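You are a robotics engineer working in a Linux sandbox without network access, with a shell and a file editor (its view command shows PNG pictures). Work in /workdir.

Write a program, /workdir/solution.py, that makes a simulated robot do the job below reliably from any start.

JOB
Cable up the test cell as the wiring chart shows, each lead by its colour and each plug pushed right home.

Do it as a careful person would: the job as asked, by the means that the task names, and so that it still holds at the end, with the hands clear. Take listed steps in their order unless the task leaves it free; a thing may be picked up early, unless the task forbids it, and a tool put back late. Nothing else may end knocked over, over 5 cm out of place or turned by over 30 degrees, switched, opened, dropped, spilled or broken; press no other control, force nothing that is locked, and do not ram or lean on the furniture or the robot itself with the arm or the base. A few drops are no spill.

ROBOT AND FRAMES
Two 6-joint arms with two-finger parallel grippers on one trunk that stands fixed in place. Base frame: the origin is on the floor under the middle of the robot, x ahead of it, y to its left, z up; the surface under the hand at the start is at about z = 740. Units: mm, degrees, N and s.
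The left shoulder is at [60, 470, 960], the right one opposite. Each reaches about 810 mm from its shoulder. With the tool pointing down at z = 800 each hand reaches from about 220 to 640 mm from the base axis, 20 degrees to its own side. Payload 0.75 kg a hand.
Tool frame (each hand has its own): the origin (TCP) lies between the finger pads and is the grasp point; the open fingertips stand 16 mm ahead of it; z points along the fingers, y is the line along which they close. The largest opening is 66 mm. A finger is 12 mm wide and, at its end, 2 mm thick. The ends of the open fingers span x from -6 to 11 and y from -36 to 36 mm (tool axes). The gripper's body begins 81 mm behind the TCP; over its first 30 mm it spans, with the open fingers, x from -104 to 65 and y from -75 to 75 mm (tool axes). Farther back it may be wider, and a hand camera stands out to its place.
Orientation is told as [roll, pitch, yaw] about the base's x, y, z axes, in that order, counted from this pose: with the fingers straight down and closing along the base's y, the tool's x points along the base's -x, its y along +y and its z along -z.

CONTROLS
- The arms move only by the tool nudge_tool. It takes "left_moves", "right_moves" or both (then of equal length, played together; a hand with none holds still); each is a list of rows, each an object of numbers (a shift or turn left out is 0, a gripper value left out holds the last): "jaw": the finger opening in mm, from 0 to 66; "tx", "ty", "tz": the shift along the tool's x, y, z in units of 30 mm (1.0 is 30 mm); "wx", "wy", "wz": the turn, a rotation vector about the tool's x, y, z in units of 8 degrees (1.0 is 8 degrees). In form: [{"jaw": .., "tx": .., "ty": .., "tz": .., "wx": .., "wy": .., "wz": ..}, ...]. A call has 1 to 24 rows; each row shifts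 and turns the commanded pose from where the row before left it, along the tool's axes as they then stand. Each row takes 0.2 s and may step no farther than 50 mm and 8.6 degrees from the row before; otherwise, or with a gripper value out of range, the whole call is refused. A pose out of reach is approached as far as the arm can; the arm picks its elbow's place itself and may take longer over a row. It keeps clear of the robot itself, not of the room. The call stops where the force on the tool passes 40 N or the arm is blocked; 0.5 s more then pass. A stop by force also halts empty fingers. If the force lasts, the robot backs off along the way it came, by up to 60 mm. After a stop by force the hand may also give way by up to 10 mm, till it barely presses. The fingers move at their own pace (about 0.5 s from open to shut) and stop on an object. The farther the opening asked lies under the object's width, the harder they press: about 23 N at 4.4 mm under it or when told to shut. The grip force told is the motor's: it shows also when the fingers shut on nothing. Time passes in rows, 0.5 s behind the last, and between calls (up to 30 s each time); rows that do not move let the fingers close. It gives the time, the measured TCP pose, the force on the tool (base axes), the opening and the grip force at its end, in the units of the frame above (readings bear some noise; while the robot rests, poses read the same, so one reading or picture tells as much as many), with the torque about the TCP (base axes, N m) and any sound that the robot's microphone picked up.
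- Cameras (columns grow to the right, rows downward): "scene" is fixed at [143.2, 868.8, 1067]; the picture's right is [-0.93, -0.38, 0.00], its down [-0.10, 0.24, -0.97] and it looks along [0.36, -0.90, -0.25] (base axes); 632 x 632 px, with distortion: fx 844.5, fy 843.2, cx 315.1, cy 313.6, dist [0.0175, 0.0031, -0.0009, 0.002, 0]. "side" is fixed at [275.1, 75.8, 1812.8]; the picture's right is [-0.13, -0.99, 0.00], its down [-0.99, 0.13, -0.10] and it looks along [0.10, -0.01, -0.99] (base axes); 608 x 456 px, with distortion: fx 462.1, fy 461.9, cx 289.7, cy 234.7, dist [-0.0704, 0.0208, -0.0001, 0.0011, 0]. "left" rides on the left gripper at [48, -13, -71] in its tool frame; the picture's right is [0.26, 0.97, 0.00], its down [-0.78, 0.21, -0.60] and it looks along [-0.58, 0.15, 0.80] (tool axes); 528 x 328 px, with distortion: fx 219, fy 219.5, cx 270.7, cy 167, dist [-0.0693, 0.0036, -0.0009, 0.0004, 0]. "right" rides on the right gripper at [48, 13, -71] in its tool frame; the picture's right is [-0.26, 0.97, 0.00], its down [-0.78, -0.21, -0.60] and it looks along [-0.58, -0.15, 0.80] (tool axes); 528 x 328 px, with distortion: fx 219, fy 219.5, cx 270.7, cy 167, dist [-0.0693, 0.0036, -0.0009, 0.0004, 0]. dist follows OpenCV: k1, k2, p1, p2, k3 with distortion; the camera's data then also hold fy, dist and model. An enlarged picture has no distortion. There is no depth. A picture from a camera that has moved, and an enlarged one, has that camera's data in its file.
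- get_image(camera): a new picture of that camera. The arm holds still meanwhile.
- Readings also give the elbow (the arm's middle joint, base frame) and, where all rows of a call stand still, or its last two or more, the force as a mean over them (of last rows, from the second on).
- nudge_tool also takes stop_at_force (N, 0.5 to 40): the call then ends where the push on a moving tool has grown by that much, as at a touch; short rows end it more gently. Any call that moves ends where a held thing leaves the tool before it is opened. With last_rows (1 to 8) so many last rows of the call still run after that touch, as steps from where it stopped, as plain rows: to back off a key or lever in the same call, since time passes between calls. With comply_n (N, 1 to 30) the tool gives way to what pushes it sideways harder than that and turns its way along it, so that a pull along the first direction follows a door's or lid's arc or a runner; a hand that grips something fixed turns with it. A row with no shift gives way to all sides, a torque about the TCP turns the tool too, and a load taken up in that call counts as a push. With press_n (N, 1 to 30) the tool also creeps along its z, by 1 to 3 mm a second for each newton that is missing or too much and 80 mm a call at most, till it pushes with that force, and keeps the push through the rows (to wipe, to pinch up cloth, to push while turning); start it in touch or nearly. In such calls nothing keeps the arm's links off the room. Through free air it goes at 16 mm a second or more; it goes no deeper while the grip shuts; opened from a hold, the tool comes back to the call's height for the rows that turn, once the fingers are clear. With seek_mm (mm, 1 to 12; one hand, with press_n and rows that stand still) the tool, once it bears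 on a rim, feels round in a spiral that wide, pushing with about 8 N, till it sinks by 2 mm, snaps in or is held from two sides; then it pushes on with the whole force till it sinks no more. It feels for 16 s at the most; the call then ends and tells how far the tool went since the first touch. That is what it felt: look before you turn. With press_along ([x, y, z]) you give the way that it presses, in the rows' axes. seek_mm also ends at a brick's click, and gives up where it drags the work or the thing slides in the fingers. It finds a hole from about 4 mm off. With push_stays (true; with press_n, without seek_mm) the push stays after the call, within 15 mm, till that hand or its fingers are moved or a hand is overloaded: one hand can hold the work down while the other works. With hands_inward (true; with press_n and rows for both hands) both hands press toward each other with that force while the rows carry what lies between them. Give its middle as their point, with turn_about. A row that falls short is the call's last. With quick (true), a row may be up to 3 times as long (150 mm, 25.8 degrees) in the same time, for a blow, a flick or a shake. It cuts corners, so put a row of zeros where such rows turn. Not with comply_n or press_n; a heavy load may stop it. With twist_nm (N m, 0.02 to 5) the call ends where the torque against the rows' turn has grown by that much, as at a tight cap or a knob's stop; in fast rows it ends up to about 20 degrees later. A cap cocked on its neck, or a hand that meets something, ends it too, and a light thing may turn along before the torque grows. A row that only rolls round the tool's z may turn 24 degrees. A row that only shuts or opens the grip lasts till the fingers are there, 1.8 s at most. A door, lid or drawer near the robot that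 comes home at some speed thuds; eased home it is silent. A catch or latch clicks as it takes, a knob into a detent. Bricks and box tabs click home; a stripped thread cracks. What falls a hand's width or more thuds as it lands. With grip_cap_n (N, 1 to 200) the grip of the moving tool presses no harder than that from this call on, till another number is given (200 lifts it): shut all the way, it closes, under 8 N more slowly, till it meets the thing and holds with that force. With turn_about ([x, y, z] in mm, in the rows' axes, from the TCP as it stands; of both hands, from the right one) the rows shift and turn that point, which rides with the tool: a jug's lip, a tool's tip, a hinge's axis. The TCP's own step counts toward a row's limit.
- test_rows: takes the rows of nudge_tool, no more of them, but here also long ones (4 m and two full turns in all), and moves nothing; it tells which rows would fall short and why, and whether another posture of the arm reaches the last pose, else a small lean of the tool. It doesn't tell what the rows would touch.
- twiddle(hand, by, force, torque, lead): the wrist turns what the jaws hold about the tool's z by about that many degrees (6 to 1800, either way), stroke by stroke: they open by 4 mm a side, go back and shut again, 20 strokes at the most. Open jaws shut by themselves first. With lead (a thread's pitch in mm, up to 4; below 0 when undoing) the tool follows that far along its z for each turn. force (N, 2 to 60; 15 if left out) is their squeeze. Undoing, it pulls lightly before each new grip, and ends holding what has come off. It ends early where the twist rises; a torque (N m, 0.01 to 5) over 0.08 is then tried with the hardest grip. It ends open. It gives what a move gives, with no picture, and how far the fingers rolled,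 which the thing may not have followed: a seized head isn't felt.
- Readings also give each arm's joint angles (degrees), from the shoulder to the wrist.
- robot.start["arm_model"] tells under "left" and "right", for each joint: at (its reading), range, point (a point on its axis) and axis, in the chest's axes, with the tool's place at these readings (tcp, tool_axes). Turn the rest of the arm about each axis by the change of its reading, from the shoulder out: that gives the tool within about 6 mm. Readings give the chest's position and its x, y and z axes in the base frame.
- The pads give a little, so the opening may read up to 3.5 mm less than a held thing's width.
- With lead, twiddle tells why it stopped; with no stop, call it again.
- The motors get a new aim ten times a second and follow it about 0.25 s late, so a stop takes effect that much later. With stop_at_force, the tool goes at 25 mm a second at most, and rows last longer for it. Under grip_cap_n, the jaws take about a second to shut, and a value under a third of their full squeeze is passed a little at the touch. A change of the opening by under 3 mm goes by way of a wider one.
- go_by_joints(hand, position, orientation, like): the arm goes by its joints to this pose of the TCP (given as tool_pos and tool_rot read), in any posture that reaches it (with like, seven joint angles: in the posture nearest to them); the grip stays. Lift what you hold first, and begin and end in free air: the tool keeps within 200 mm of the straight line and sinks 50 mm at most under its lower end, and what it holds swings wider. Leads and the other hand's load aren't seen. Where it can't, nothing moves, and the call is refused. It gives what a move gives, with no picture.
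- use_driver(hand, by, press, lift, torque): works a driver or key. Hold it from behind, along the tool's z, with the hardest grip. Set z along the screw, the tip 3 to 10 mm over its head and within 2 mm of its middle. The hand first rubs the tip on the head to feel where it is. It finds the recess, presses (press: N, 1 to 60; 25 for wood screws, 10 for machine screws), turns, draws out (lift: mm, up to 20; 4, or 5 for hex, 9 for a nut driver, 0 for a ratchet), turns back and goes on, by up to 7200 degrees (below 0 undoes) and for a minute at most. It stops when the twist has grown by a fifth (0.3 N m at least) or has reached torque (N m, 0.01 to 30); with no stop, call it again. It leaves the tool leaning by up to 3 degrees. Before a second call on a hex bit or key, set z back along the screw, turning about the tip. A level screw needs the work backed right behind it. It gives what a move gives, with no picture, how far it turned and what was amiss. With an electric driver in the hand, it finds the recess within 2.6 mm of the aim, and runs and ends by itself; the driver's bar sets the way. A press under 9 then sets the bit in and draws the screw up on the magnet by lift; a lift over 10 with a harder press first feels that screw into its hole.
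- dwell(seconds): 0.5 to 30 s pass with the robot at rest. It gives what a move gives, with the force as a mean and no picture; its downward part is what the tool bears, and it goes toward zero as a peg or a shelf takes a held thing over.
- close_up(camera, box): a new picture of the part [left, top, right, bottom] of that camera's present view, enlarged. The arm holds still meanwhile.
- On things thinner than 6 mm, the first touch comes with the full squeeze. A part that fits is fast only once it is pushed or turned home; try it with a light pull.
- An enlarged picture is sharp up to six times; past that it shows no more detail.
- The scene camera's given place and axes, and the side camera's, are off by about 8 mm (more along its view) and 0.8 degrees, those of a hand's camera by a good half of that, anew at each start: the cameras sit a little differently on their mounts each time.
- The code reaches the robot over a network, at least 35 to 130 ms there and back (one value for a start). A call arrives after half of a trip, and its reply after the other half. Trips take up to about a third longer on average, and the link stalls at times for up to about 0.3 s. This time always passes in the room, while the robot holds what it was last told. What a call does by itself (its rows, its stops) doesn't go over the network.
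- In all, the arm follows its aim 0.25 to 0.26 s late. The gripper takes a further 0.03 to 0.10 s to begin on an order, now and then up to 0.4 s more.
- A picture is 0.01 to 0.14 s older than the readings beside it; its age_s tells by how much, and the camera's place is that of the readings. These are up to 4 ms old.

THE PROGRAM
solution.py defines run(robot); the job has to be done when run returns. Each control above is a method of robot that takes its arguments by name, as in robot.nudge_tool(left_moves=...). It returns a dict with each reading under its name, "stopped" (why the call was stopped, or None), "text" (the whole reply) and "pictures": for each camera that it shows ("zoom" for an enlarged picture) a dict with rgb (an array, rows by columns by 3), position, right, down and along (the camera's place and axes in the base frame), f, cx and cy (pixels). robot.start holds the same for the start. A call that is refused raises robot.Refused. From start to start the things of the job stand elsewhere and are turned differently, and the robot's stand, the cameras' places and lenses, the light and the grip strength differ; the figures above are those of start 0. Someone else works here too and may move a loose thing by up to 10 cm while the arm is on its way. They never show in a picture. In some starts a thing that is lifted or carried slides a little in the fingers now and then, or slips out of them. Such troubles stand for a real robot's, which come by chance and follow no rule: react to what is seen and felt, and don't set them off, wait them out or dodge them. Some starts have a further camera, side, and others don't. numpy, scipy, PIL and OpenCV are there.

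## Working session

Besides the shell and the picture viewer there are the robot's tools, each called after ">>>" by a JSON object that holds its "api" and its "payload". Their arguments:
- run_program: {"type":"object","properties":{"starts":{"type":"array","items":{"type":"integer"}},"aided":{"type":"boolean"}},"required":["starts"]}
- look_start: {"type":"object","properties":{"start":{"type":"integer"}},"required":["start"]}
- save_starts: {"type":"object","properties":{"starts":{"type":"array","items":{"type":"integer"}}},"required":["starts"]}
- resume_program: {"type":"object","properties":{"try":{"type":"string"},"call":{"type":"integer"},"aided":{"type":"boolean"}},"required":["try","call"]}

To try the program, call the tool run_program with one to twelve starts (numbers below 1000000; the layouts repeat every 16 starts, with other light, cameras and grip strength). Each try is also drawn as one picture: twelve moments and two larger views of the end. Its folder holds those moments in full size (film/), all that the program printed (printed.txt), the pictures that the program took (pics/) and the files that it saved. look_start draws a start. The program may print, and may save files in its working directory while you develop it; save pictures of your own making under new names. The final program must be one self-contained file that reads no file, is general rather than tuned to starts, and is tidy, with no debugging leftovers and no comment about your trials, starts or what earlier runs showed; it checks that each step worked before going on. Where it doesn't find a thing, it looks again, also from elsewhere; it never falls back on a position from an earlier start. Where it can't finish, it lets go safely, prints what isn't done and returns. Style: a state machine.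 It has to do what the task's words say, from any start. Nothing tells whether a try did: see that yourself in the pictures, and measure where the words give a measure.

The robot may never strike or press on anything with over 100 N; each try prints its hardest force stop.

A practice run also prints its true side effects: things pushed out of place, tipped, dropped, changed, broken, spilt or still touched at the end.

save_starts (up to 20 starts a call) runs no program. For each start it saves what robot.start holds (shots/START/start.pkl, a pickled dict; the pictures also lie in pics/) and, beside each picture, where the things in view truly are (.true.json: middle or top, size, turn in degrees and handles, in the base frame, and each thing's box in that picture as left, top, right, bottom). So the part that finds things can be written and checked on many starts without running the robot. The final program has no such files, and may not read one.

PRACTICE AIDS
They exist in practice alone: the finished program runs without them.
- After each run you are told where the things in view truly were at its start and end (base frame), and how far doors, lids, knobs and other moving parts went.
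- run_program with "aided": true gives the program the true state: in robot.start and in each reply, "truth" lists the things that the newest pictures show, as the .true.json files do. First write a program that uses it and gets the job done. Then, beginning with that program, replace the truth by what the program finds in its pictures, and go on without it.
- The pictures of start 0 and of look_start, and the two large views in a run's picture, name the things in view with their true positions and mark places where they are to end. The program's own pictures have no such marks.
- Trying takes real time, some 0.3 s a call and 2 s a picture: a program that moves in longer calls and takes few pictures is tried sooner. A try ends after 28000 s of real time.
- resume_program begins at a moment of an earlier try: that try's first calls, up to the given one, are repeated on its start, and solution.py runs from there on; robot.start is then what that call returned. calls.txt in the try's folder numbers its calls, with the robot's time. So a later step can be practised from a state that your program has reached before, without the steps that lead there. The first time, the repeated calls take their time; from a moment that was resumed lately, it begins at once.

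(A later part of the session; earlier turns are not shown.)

View /workdir/runs/015_start0/film.png

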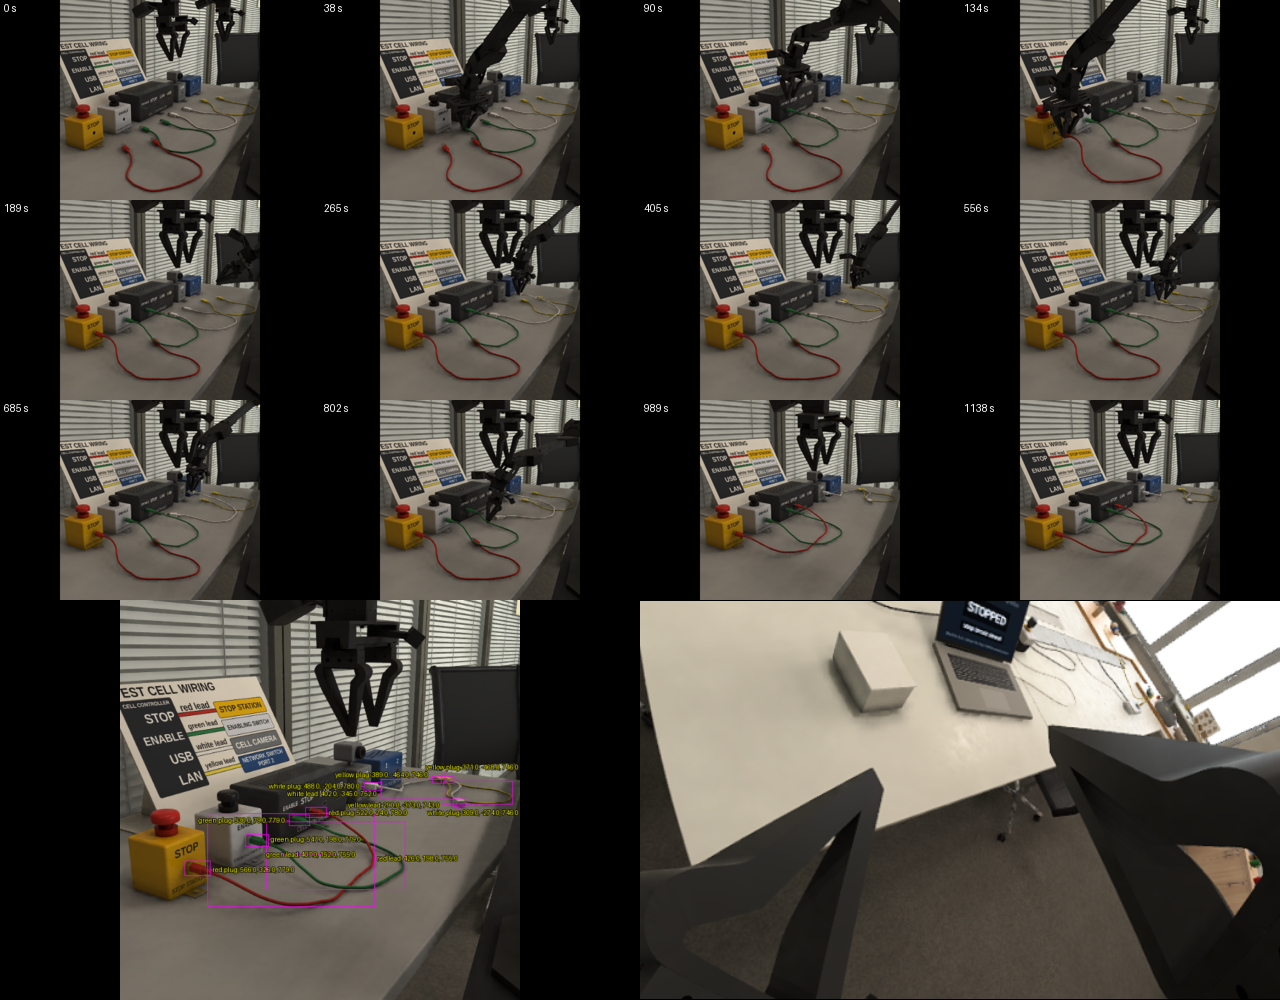

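```bash
cd /workdir; sed -n 1,262p runs/015_start0/printed.txt | cut -c1-200
```

```text
[0] choose   t=0
[1] survey green  t=0.0
   tips True [ 50.65 -10.15 -72.65]
   [5] search 0.68 [543.82 -13.79 791.     0.     0.   -10.  ]
   [6] search 0.7 [535.77 -13.38 793.     0.     0.   -10.  ]
   [6] front controller [ 2.4   0.41 -1.44  1.32 -2.12  0.73] 46 / 46
     skew [ 1.72  0.01  1.3   0.51  2.55 -0.69]
   [8] search 0.93 [556.12 185.97 779.     0.     0.    -9.27]
   [9] search 0.92 [556.12 185.97 779.     0.     0.    -9.27]
   [9] front enabling switch [ 2.09  0.25 -1.19  0.92  0.88  0.11] 24 / 24
     skew [ 1.92  0.05  1.91  0.18  2.19 -1.51]
   [8] search 0.92 [584.18 314.59 778.     0.     0.    -8.5 ]
   [10] search 0.93 [584.33 315.58 778.     0.     0.    -8.5 ]
   [10] front stop station [-3.68 -1.03  1.09  0.61  0.49  0.18] 19 / 19
     skew [ 1.98  0.06  2.08  0.11  2.03 -1.75]
   [12] search 0.89 [573.83 323.54 771.     0.     0.    -8.12]
   [12] front stop station [-0.44  0.78 -0.16  1.74  2.19  0.29] 19 / 19
     skew [-0.5   0.02 -1.05  2.28 -0.31 -1.  ]
   [14] search 0.91 [576.8  321.08 781.     0.     0.    -9.43]
   [14] front stop station [ 0.5   0.51 -0.64  0.22 -0.13  0.5 ] 19 / 19
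     skew [-0.62 -0.01 -0.71  1.78 -0.35 -2.4 ]
   [17] search 0.94 [562.11 195.51 782.     0.     0.    -8.21]
   [17] front enabling switch [ 0.46  0.04  0.18  0.25 -0.4   0.66] 24 / 24
     skew [-0.04 -0.26 -0.71  1.86 -0.14 -2.45]
   [19] search 0.94 [562.03 197.31 780.     0.     0.    -7.53]
   [19] front enabling switch [-0.39 -0.36  0.06  0.55  0.08  0.31] 24 / 24
     skew [-0.07 -0.28 -0.68  1.8  -0.14 -2.94]
   [22] search 0.71 [536.87  -5.29 783.     0.     0.    -8.29]
   [22] front controller [-0.21  0.09  0.18 -0.18 -1.3   1.19] 28 / 46
     skew [ 0.65 -0.46 -0.99  1.85  0.15 -2.59]
   [24] search 0.62 [535.33  -4.84 780.     0.     0.    -7.44]
   [24] front controller [-0.54  0.29 -0.25  0.47 -0.62  0.54] 25 / 46
     skew [ 0.67 -0.52 -1.25  1.82  0.26 -2.88]
[24] find green  t=23.8
   [27] sightings [([-60.0, 81.0], -20, 1.21), ([-34.0, 172.0], -10, 1.21)]
[27] grasp green ('enabling switch', 'ENABLE') t=27.5
   [28] step to [504. 176. 831.] miss [ 2.02 -2.22 -1.35 -0.33  0.22 -0.13] F [-7.2  5.3 -0.3] 50.1
   [29] sightings [([-42.0, 164.0], -20, 1.25), ([-96.0, 178.0], 170, 0.84)]
   [29] plug 0.98 [512.39 165.81 745.04   0.46   0.34 -22.45] in hand [-10.01  -2.97 -71.17   0.79   0.31  -5.42]
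   [30] step to [495. 173. 780.] miss [ 1.27 -1.36  2.22 -0.3  -0.24  0.08] F [ 1.8 -0.4  2.1] 26.0
   [31] step to [495. 173. 780.] miss [-1.12 -0.35 -0.08  0.14 -0.01 -0.54] F [ 0.  -0.5  1.5] 26.0
   [32] plug 0.96 [512.61 165.45 745.26   0.18   1.18 -22.67] in hand [  1.43   0.38 -21.45  -0.57   0.72   0.31]
   [33] step to [496. 173. 768.] miss [-1.56 -0.19 -0.63  0.2  -0.08 -0.12] F [-5.5  3.1  2.1] 26.0
   [34] step to [496. 173. 759.] miss [-0.16  0.22  1.07 -0.15  0.09  0.08] F [-6.1  4.7  2.7] 26.0
   [35] plug 1.0 [512.9  165.08 745.32   1.14   1.05 -22.64] in hand [ 0.67 -0.33 -0.98  1.13  0.03 -0.04]
   [36] jaw 0 12.2 F [-6.6  5.   1.3]
[36] carry green  t=37.8
   [37] step to [496. 172. 800.] miss [-2.88  2.58 -6.46  0.52  0.86  0.42] F [ 2.  -1.7 -5.3] 12.2
   [38] step to [471. 208. 800.] miss [ 0.15  1.66  0.1   0.25 -0.21 -0.08] F [ 8.2 -5.6 -4. ] 12.2
[38] align green  t=40.8
   [39] step to [486. 206. 794.] miss [-0.84 -0.71  2.02 -0.19  0.07 -0.01] F [-6.9  5.2  1. ] 12.2
   [40] plug 0.99 [503.76 202.96 782.29  -0.78  -0.18  -7.29] in hand [ 0.09  0.19 -0.79 -0.57 -0.24 -0.33]
   [41] front enabling switch [-0.41  0.12 -0.09  0.45  0.33  0.28] 9 / 24
   [42] step to [507. 203. 794.] miss [-0.11 -0.27 -0.2  -0.41  0.05 -0.01] F [-8.   4.9  1. ] 12.2
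   [43] front enabling switch [-0.02 -0.14  0.37  0.04 -0.08 -0.09] 7 / 24
   [44] step to [519. 201. 794.] miss [ 0.41 -0.41  0.14  0.1  -0.17 -0.06] F [-7.9  4.8  0.9] 12.2
   [45] plug 0.99 [537.98 199.1  780.57   0.67  -0.18  -6.84] in hand [ 0.13  0.18 -0.87 -0.5  -0.48 -0.33]
   [46] front enabling switch [-0.02 -0.5   0.36  0.01  0.14 -0.05] 5 / 24
   [47] step to [525. 200. 795.] miss [-0.72 -0.06  0.75  0.34  0.23  0.09] F [-7.4  3.4  1.2] 12.2
   [48] step to [529. 200. 795.] miss [ 0.5   0.38 -0.92  0.08 -0.13  0.04] F [-7.1  5.   2.1] 12.1
[48] push green ('enabling switch', 'ENABLE') t=49.6
   [49] {'press_n': 5} F [-13.6   8.7   2.7] gap 12.1 [] ('nose', array([ 7.06, -0.12, -1.84]))
   [50] {'press_n': 15} F [-25.7  14.1  10.1] gap 12.2 ['heard: snap'] ('nose', array([14.11, -0.48, -3.27]))
   [51] {'press_n': 1} F [-2.4  1.4  4.2] gap 12.2 [] ('nose', array([13.52, -0.37, -3.55]))
[51] release green  t=54.8
   [52] jaw 29 29.1 F [-2.4  0.3  0.6]
   [53] step to [537. 198. 837.] miss [ 0.04  1.44  0.69  0.05 -0.31 -0.08] F [ 8.6 -5.6 -3. ] 29.1
[53] choose green  t=58.2
[53] find green  t=58.2
   [55] sightings [([-58.0, 85.0], -10, 1.22)]
[55] grasp green ('controller', 'ENABLE') t=60.4
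   [56] step to [470.  92. 831.] miss [ 2.8   1.1  -1.95  0.43  0.06  0.48] F [-7.7  6.7  1.3] 50.2
   [57] sightings [([-67.0, 78.0], -20, 1.25), ([-121.0, 92.0], 170, 0.81)]
   [57] plug 0.97 [477.8   83.32 745.02   1.21   0.07 -22.23] in hand [-10.41  -6.46 -70.57   0.79   0.04  -5.82]
   [58] step to [460.  90. 780.] miss [ 0.39 -1.48 -0.22  0.16  0.08  0.05] F [ 1.3 -1.3  2.1] 26.1
   [59] plug 0.97 [477.55  83.45 745.45   2.68   0.35 -22.31] in hand [ -1.     0.77 -21.2    1.27   0.43  -0.13]
   [60] step to [460.  90. 768.] miss [-0.78 -0.69 -0.33 -0.38  0.07 -0.24] F [-6.5  7.1  3.4] 26.1
   [61] step to [460.  90. 759.] miss [ 0.22 -0.4   1.57  0.01 -0.24 -0.12] F [-4.2  5.   3.2] 26.1
   [62] plug 0.91 [478.2   83.26 746.12   4.46  -0.19 -22.13] in hand [ 0.28  0.23 -0.96  1.73  0.04  0.3 ]
   [63] jaw 0 11.8 F [-6.5  6.3  2.5]
[63] carry green  t=69.5
   [64] step to [461.  89. 800.] miss [-2.2   2.2  -4.51  0.35  0.05 -0.13] F [ 7.8 -6.7 -4.5] 11.8
   [65] step to [456.  90. 800.] miss [ 1.62 -1.61  2.01 -0.2  -0.03  0.02] F [-0.2  0.2 -5.2] 11.8
[65] align green  t=72.8
   [66] step to [471.  89. 794.] miss [ 0.33  0.5   1.83 -0.3  -0.01 -0.21] F [-7.8  7.9  1.4] 11.8
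   [67] plug 0.9 [490.53  86.8  782.09  -1.06  -1.33  -7.34] in hand [ 0.54  0.23 -1.15 -0.68 -1.31 -0.25]
   [68] front controller [-0.44 -0.21  0.11  0.08 -0.07 -0.63] 8 / 46
   [69] step to [491.  86. 794.] miss [-0.52 -2.31  0.7   0.09  0.01  0.14] F [-5.7  4.4  1.8] 11.8
   [70] front controller [-0.11 -0.26  0.08  0.12 -0.15  0.15] 7 / 46
   [71] step to [503.  84. 794.] miss [ 0.38 -0.17 -0.29  0.06  0.07 -0.08] F [-9.2  9.3  1.2] 11.8
   [72] plug 0.94 [522.56  81.9  779.89  -0.24  -0.82  -7.63] in hand [ 0.64  0.21 -1.26 -1.12 -1.99 -0.44]
   [73] front controller [-0.03 -0.22  0.18  0.06  0.06  0.01] 5 / 46
   [74] step to [509.  83. 795.] miss [-0.67  0.04  0.36 -0.12  0.03  0.09] F [-9.1  9.6  0.8] 11.8
   [75] step to [514.  82. 795.] miss [ 1.86 -0.59  0.24 -0.04 -0.08  0.01] F [-10.2  10.5   0.9] 11.8
[75] push green ('controller', 'ENABLE') t=81.7
   [76] {'press_n': 5} F [-18.4  15.3   3.8] gap 11.8 [] ('nose', array([ 7.77, -0.53, -1.03]))
   [77] {'press_n': 15} F [-28.4  22.4   8.1] gap 11.9 ['heard: snap'] ('nose', array([13.85, -1.25, -3.43]))
   [78] {'press_n': 1} F [-11.4   8.4   3.1] gap 12.1 [] ('nose', array([13.53, -1.18, -3.95]))
[78] release green  t=86.9
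   [79] jaw 29 29.2 F [-9.2  8.6  1.6]
   [80] step to [524.  79. 840.] miss [ 2.12  0.88 -0.98  0.12 -0.43 -0.25] F [10.  -8.9 -2.4] 29.2
[80] choose green  t=90.3
[80] find red  t=90.3
   [82] sightings [([-74.0, 307.0], -30, 1.27), ([-121.0, 230.0], -30, 1.15)]
[82] grasp red ('stop station', 'STOP') t=92.5
   [83] step to [485. 321. 832.] miss [ 0.09  1.09 -6.    0.63  1.04 -0.22] F [-5.5  1.7  2.5] 50.1
   [84] sightings [([-78.0, 303.0], -30, 1.28), ([-127.0, 330.0], 150, 0.82)]
   [84] plug 0.99 [492.61 305.57 744.82  -1.22   2.68 -39.65] in hand [ -0.81  -7.12 -67.39  -1.82   0.9   -2.11]
   [85] step to [479. 318. 781.] miss [ 1.21 -1.15 -2.82 -0.15  0.31 -0.36] F [0.8 0.3 1.7] 26.2
   [86] step to [479. 318. 781.] miss [-4.59  1.04 -0.32  0.12  0.46  0.26] F [ 7.6 -2.3 -5.5] 26.2
   [87] step to [479. 318. 781.] miss [-2.99  0.54 -2.02  0.14  0.18 -0.1 ] F [-5.7  1.3  2.7] 26.2
   [88] step to [479. 318. 781.] miss [ 0.1  -0.45 -0.03 -0.06 -0.18 -0.17] F [-7.1  2.1  1.4] 26.2
   [89] plug 0.93 [493.61 304.68 745.39  -0.72   3.4  -39.81] in hand [  1.64   1.   -21.08   0.15   1.     0.03]
   [90] step to [480. 317. 769.] miss [ 2.25 -0.95  0.65 -0.15  0.13  0.18] F [-6.5  2.   3. ] 26.2
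   [91] step to [480. 317. 760.] miss [-1.15  0.54 -0.25 -0.01  0.14  0.21] F [ 1.3 -1.1  3.2] 26.2
   [92] plug 0.92 [494.53 304.23 745.57  -0.6    3.23 -39.93] in hand [ 2.22  0.59  0.53  0.28 -0.21 -0.32]
   [93] jaw 0 12.1 F [2.  0.5 5. ]
[93] carry red  t=107.1
   [94] step to [479. 317. 800.] miss [-1.9   0.1   0.37 -0.07  0.07 -0.02] F [ 8.1 -2.5 -4.5] 12.1
   [95] step to [485. 335. 800.] miss [-2.94  1.49 -2.28  0.19  0.46  0.08] F [ 7.2 -2.1 -4.5] 12.1
[95] align red  t=111.0
   [96] step to [499. 333. 793.] miss [ 1.46 -1.2   8.31 -0.42 -0.75  0.07] F [-5.9  2.7  1.6] 12.1
   [97] step to [499. 333. 793.] miss [ 1.86 -0.81  1.91 -0.13 -0.8   0.15] F [-4.8  1.6  2.2] 12.1
   [98] plug 0.91 [523.06 328.98 783.12  -1.09  -2.79  -8.19] in hand [ 3.16  0.14  0.79 -0.89 -2.25 -1.07]
   [99] front stop station [ 0.62  0.36 -0.83 -0.33  1.26  0.02] 7 / 19
   [100] step to [521. 330. 793.] miss [ 1.08 -0.05 -0.51  0.21 -0.37 -0.08] F [-6.5  3.1  1.6] 12.1
   [101] front stop station [ 1.2   1.14  0.58  0.26  0.28 -0.03] 7 / 19
   [102] step to [534. 329. 793.] miss [ 0.48 -0.37  0.9  -0.26  0.12 -0.2 ] F [-8.3  2.6  1.8] 12.1
   [103] plug 0.99 [555.22 326.7  781.2   -0.59   1.92  -7.33] in hand [ 3.03  0.12  0.86 -1.26 -1.99 -0.94]
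   [104] front stop station [-0.43 -0.04  0.78  0.14  0.1   0.05] 3 / 19
   [105] step to [540. 329. 794.] miss [ 0.47  1.68  0.68  0.19 -0.03  0.41] F [-7.1  2.5  1.2] 12.1
   [106] step to [544. 328. 794.] miss [ 0.   -0.94  0.81 -0.2   0.04 -0.07] F [-8.4  2.6  0.5] 12.1
[106] push red ('stop station', 'STOP') t=120.8
   [107] {'press_n': 5} F [-15.9   3.3   4. ] gap 12.1 [] ('nose', array([ 2.66, -2.16, -2.61]))
   [108] {'press_n': 1} F [-2.3 -0.1  2. ] gap 12.1 [] ('nose', array([ 2.57, -2.18, -3.01]))
[108] withdraw red  t=124.2
   [109] step to [531. 330. 794.] miss [ 1.68  1.96  1.61 -0.11 -0.59 -0.13] F [ 9.7 -2.7 -4.4] 12.0
[109] align red  t=126.2
   [110] step to [501. 333. 795.] miss [ 1.34  1.78  1.06  0.04 -0.31  0.29] F [ 8.9 -2.7 -4.2] 12.0
   [111] plug 0.99 [523.19 333.31 783.31   0.41   1.28  -6.63] in hand [ 3.03  0.14  0.87 -1.08 -2.04 -0.63]
   [112] front stop station [ 0.13  0.36 -0.92  0.31 -0.98  0.13] 5 / 19
   [113] step to [522. 331. 793.] miss [ 0.6  -1.5   0.94 -0.23 -0.34  0.15] F [-7.5  2.5  2.1] 12.0
   [114] front stop station [-0.66 -0.57  1.   -0.28 -0.03 -0.27] 6 / 19
   [115] step to [533. 329. 794.] miss [ 0.18 -0.28  0.6  -0.19 -0.    0.05] F [-8.   1.6  1.3] 12.0
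   [116] plug 0.96 [554.09 326.74 781.42   0.03   0.64  -7.32] in hand [ 3.04  0.12  0.85 -1.01 -2.02 -0.62]
   [117] front stop station [-0.12 -0.16  0.21  0.05 -0.02  0.02] 3 / 19
   [118] step to [539. 328. 794.] miss [-0.52 -0.68  0.14  0.03 -0.   -0.03] F [-8.1  2.   1.9] 12.0
   [119] step to [543. 328. 794.] miss [-0.09  0.1  -0.21  0.02 -0.1  -0.03] F [-7.9  2.   1.4] 12.0
[119] push red ('stop station', 'STOP') t=135.2
   [120] {'press_n': 5} F [-12.5   4.3   2.5] gap 12.0 [] ('nose', array([ 8.01,  0.08, -1.48]))
   [121] {'press_n': 15} F [-24.7   7.5   9.9] gap 12.0 ['heard: snap'] ('nose', array([14.75, -0.01, -3.34]))
   [122] {'press_n': 1} F [-1.8 -0.4  5.1] gap 12.0 [] ('nose', array([14.46, -0.4 , -3.82]))
[122] release red  t=140.4
   [123] jaw 29 29.0 F [ 0.  -0.2  0.3]
   [124] step to [553. 326. 835.] miss [-1.58  1.58  0.82 -0.2  -0.57  0.08] F [ 9.2 -3.3 -3. ] 29.0
[124] choose red  t=143.8
[124] find red  t=143.8
   [126] sightings [([-121.0, 230.0], -30, 1.13)]
[126] grasp red ('controller', 'STOP') t=146.0
   [127] step to [429. 250. 832.] miss [ 1.85 -0.39 -2.13  1.02  0.31 -0.01] F [-5.3  2.9  2. ] 49.9
   [128] sightings [([-126.0, 228.0], -30, 1.14)]
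   [128] plug 0.66 [444.38 232.57 729.58 -18.41  -4.42 -38.56] in hand [  4.6   -6.41 -89.61 -16.34 -10.76  -1.6 ]
red lead: the plug is not where it was seen
[128] choose red  t=148.3
[128] find red  t=148.3
   [130] sightings [([-121.0, 230.0], -30, 1.14)]
[130] grasp red ('controller', 'STOP') t=150.3
   [131] step to [428. 250. 834.] miss [ 0.98 -0.26 -5.9   1.57  1.56  0.38] F [-5.6  3.4  2.1] 49.8
   [132] sightings [([-126.0, 228.0], -30, 1.14)]
   [132] plug 0.66 [445.15 232.87 729.39 -16.86  -5.36 -38.71] in hand [  8.49  -4.46 -88.48 -14.3  -12.41  -2.28]
red lead: the plug is not where it was seen
[132] choose red  t=152.6
[132] find red  t=152.6
   [134] sightings [([-121.0, 230.0], -30, 1.14)]
[134] grasp red ('controller', 'STOP') t=154.7
   [135] step to [429. 250. 833.] miss [-0.8   1.72 -5.7   1.56  1.69  0.16] F [-6.2  2.   1.6] 49.9
   [136] sightings [([-126.0, 228.0], -30, 1.14)]
   [136] plug 0.55 [446.23 232.49 727.65 -22.33  -4.88 -37.8 ] in hand [ 11.99  -5.16 -89.62 -19.45 -13.8   -1.45]
red lead: the plug is not where it was seen
[136] choose red  t=156.9
[138] survey white  t=2.0
   tips True [ 46.59  15.01 -71.32]
   [142] search 0.66 [540.65 -31.78 784.32   2.99  -0.26 -10.  ]
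   [143] search 0.74 [548.73 -32.03 781.37   2.99  -0.26 -10.  ]
   [143] front controller [-4.49 -0.35  1.33 -1.61 -0.4  -2.54] 42 / 46
     skew [ 0.13 -0.    0.1   0.76  0.58 -1.01]
   [145] search 0.95 [ 519.8  -230.75  785.      0.      0.    -12.55]
   [146] search 0.94 [ 511.78 -229.99  788.      0.      0.    -12.55]
   [146] front cell camera [ 5.21  1.06 -1.58  0.07 -0.2  -0.32] 16 / 17
     skew [ 1.48 -0.51  1.13  1.62  0.78 -0.51]
   [145] search 0.86 [ 482.39 -375.06  783.      0.      0.    -13.53]
   [147] search 0.92 [ 482.39 -375.06  784.      0.      0.    -13.53]
   [147] front network switch [ 0.54 -0.51 -0.46  0.11 -1.01  0.08] 23 / 23
     skew [ 2.16 -0.62  1.62  1.78  1.15 -0.28]
   [149] search 0.84 [ 482.57 -371.92  771.75   -2.99    0.36  -13.71]
   [149] front network switch [-0.75 -0.48  0.2   0.77  1.24  0.29] 23 / 23
     skew [-0.64  0.05 -1.41 -0.43 -0.29  0.19]
   [151] search 0.87 [ 481.94 -360.67  778.      0.      0.    -13.  ]
   [151] front network switch [ 1.04  0.23 -0.36 -0.11  0.82  0.24] 22 / 23
     skew [ 0.32 -0.21 -3.56 -2.    0.07 -3.75]
   [154] search 0.79 [ 504.49 -215.8   782.31   -5.97    0.74  -14.09]
   [154] front cell camera [ 2.64  1.88 -1.14  5.69  0.58  5.46] 16 / 17
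     skew [ 0.99 -0.1  -2.98 -2.04 -0.13 -3.54]
   [156] search 0.94 [ 502.39 -212.05  781.      0.      0.     -8.86]
   [156] front cell camera [ 2.81 -0.35 -1.79  0.14  1.51  0.16] 17 / 17
     skew [ 1.82 -1.12 -3.36 -2.26 -0.24 -4.22]
   [159] search 0.14 [536.34 -29.35 777.53  -2.99   0.36 -13.8 ]
   [159] front controller [-0.  0.  0.  0.  0. -0.] 0 / 46
   [161] search 0.14 [545.57 -25.32 777.     0.     0.   -13.8 ]
   [161] front controller [-0.  0.  0.  0.  0.  0.] 0 / 46
white lead: one of its devices is not to be seen
[161] choose white  t=182.9
[161] survey white  t=182.9
   tips True [ 46.62  15.14 -71.28]
   [166] search 0.65 [542.95 -18.71 784.     0.     0.   -10.  ]
   [167] search 0.65 [542.95 -18.71 784.     0.     0.   -10.  ]
   [167] front controller [-3.08 -0.5   0.61 -0.52 -1.13  1.85] 42 / 46
     skew [ 0.21 -0.01  0.16  0.78  0.68 -0.98]
   [169] search 0.93 [ 519.73 -230.34  785.      0.      0.    -12.51]
   [170] search 0.96 [ 519.73 -230.34  785.      0.      0.    -12.51]
   [170] front cell camera [-2.75 -0.16  0.84  0.07 -0.09 -0.33] 16 / 17
     skew [ 1.52 -0.01  1.02  0.72  0.89 -1.14]
   [169] search 0.86 [ 488.44 -372.52  782.      0.      0.    -12.36]
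   [171] search 0.92 [ 488.44 -372.52  782.      0.      0.    -12.36]
   [171] front network switch [-3.44  0.91  1.14  0.15 -0.93  0.05] 23 / 23
     skew [ 2.07 -0.02  1.38  0.68  1.23 -1.11]
   [173] search 0.75 [ 485.17 -368.14  769.86   -2.99    0.32  -12.28]
   [173] front network switch [-2.95 -0.09  2.13  1.34  1.35  0.05] 23 / 23
     skew [-0.7   0.04 -1.56 -0.52 -0.33  0.23]
   [175] search 0.86 [ 481.61 -361.07  779.      0.      0.    -13.02]
   [175] front network switch [ 1.34  0.3  -0.79 -0.12  0.66  0.13] 22 / 23
     skew [ 0.02 -0.13 -3.22 -1.94 -0.06 -3.27]
   [178] search 0.89 [ 502.59 -214.74  783.      0.      0.    -12.67]
   [178] front cell camera [ 4.88  0.12 -2.   -0.24  0.77  3.54] 17 / 17
     skew [ 0.65  0.05 -2.72 -1.98 -0.22 -3.11]
   [180] search 0.94 [ 502.28 -212.82  781.      0.      0.     -9.24]
   [180] front cell camera [ 2.91 -0.5  -1.72  0.17  1.42 -0.13] 17 / 17
     skew [ 1.31 -0.63 -3.01 -2.15 -0.33 -3.71]
   [183] search 0.53 [536.95 -16.57 781.     0.     0.   -12.33]
   [183] front controller [-2.71 -0.31 -1.01 -0.2   0.1   3.87] 20 / 46
     skew [ 1.37 -0.63 -2.99 -2.15 -0.34 -3.57]
   [185] search 0.63 [534.45 -15.56 779.     0.     0.    -8.59]
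   [185] front controller [-1.32  0.13  0.68  0.07  0.81  0.01] 20 / 46
     skew [ 1.65 -1.   -3.05 -2.29 -0.41 -3.97]
[185] find white  t=206.6
   [188] sightings [([-51.0, 1.0], 0, 1.26), ([-64.0, -93.0], -10, 1.26)]
[188] grasp white ('controller', 'USB') t=210.3
   [189] step to [464.  -4. 833.] miss [-0.63  0.99 -4.49 -0.5   0.25 -0.06] F [-1.   0.   1.4] 50.1
   [190] sightings [([-67.0, -15.0], -10, 1.16)]
   [190] plug 0.99 [469.21 -22.86 728.81  -4.17   3.69 -15.95] in hand [ -9.89 -15.3  -84.39  -3.87   3.23  -7.71]
   [191] {} F [ 3.4  6.1 -1.2] gap 23.9 ['right hand out of reach, approached as far as the arm can: row 2 (row 2: joint 2 at its end (1 is at the shoulder); short by 11.0 mm and 2.0 degrees)'] 
   [191] step to [452. -17. 769.] miss [ 9.63 11.94 49.88  3.12 -3.21  7.02] F [ 3.4  6.1 -1.2] 23.9
   [192] {} F [-3.2 -3.3  1.6] gap 23.9 ['right hand out of reach, approached as far as the arm can: row 3 (row 3: joint 2 at its end (1 is at the shoulder); short by 11.0 mm and 2.0 degrees)'] 
   [192] step to [452. -17. 769.] miss [ 5.77  6.18 34.13  2.51 -2.07  4.4 ] F [-3.2 -3.3  1.6] 23.9
   [193] {} F [-6.2 -8.5  1.3] gap 23.9 ['right hand out of reach, approached as far as the arm can: row 1 (row 1: joint 2 at its end (1 is at the shoulder); short by 5.0 mm and 2.0 degrees)'] 
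   [193] step to [452. -17. 769.] miss [ 5.57  6.14 30.04  2.54 -1.91  2.89] F [-6.2 -8.5  1.3] 23.9
   [194] {} F [ -9.6 -12.    1.7] gap 23.9 ['right hand out of reach, approached as far as the arm can: row 2 (row 2: joint 2 at its end (1 is at the shoulder); short by 9.0 mm and 1.0 degrees)'] 
   [194] step to [452. -17. 769.] miss [ 2.7   1.92 19.96  1.79 -1.37  1.9 ] F [ -9.6 -12.    1.7] 23.9
   [195] plug 0.17 [463.9  -21.87 731.27  -0.2   -3.2  -19.18] in hand [ -6.18  -0.65 -44.26   2.83  -5.28  -5.2 ]
white lead: the plug is not where it was seen
[195] choose white  t=217.6
[195] find white  t=217.6
```

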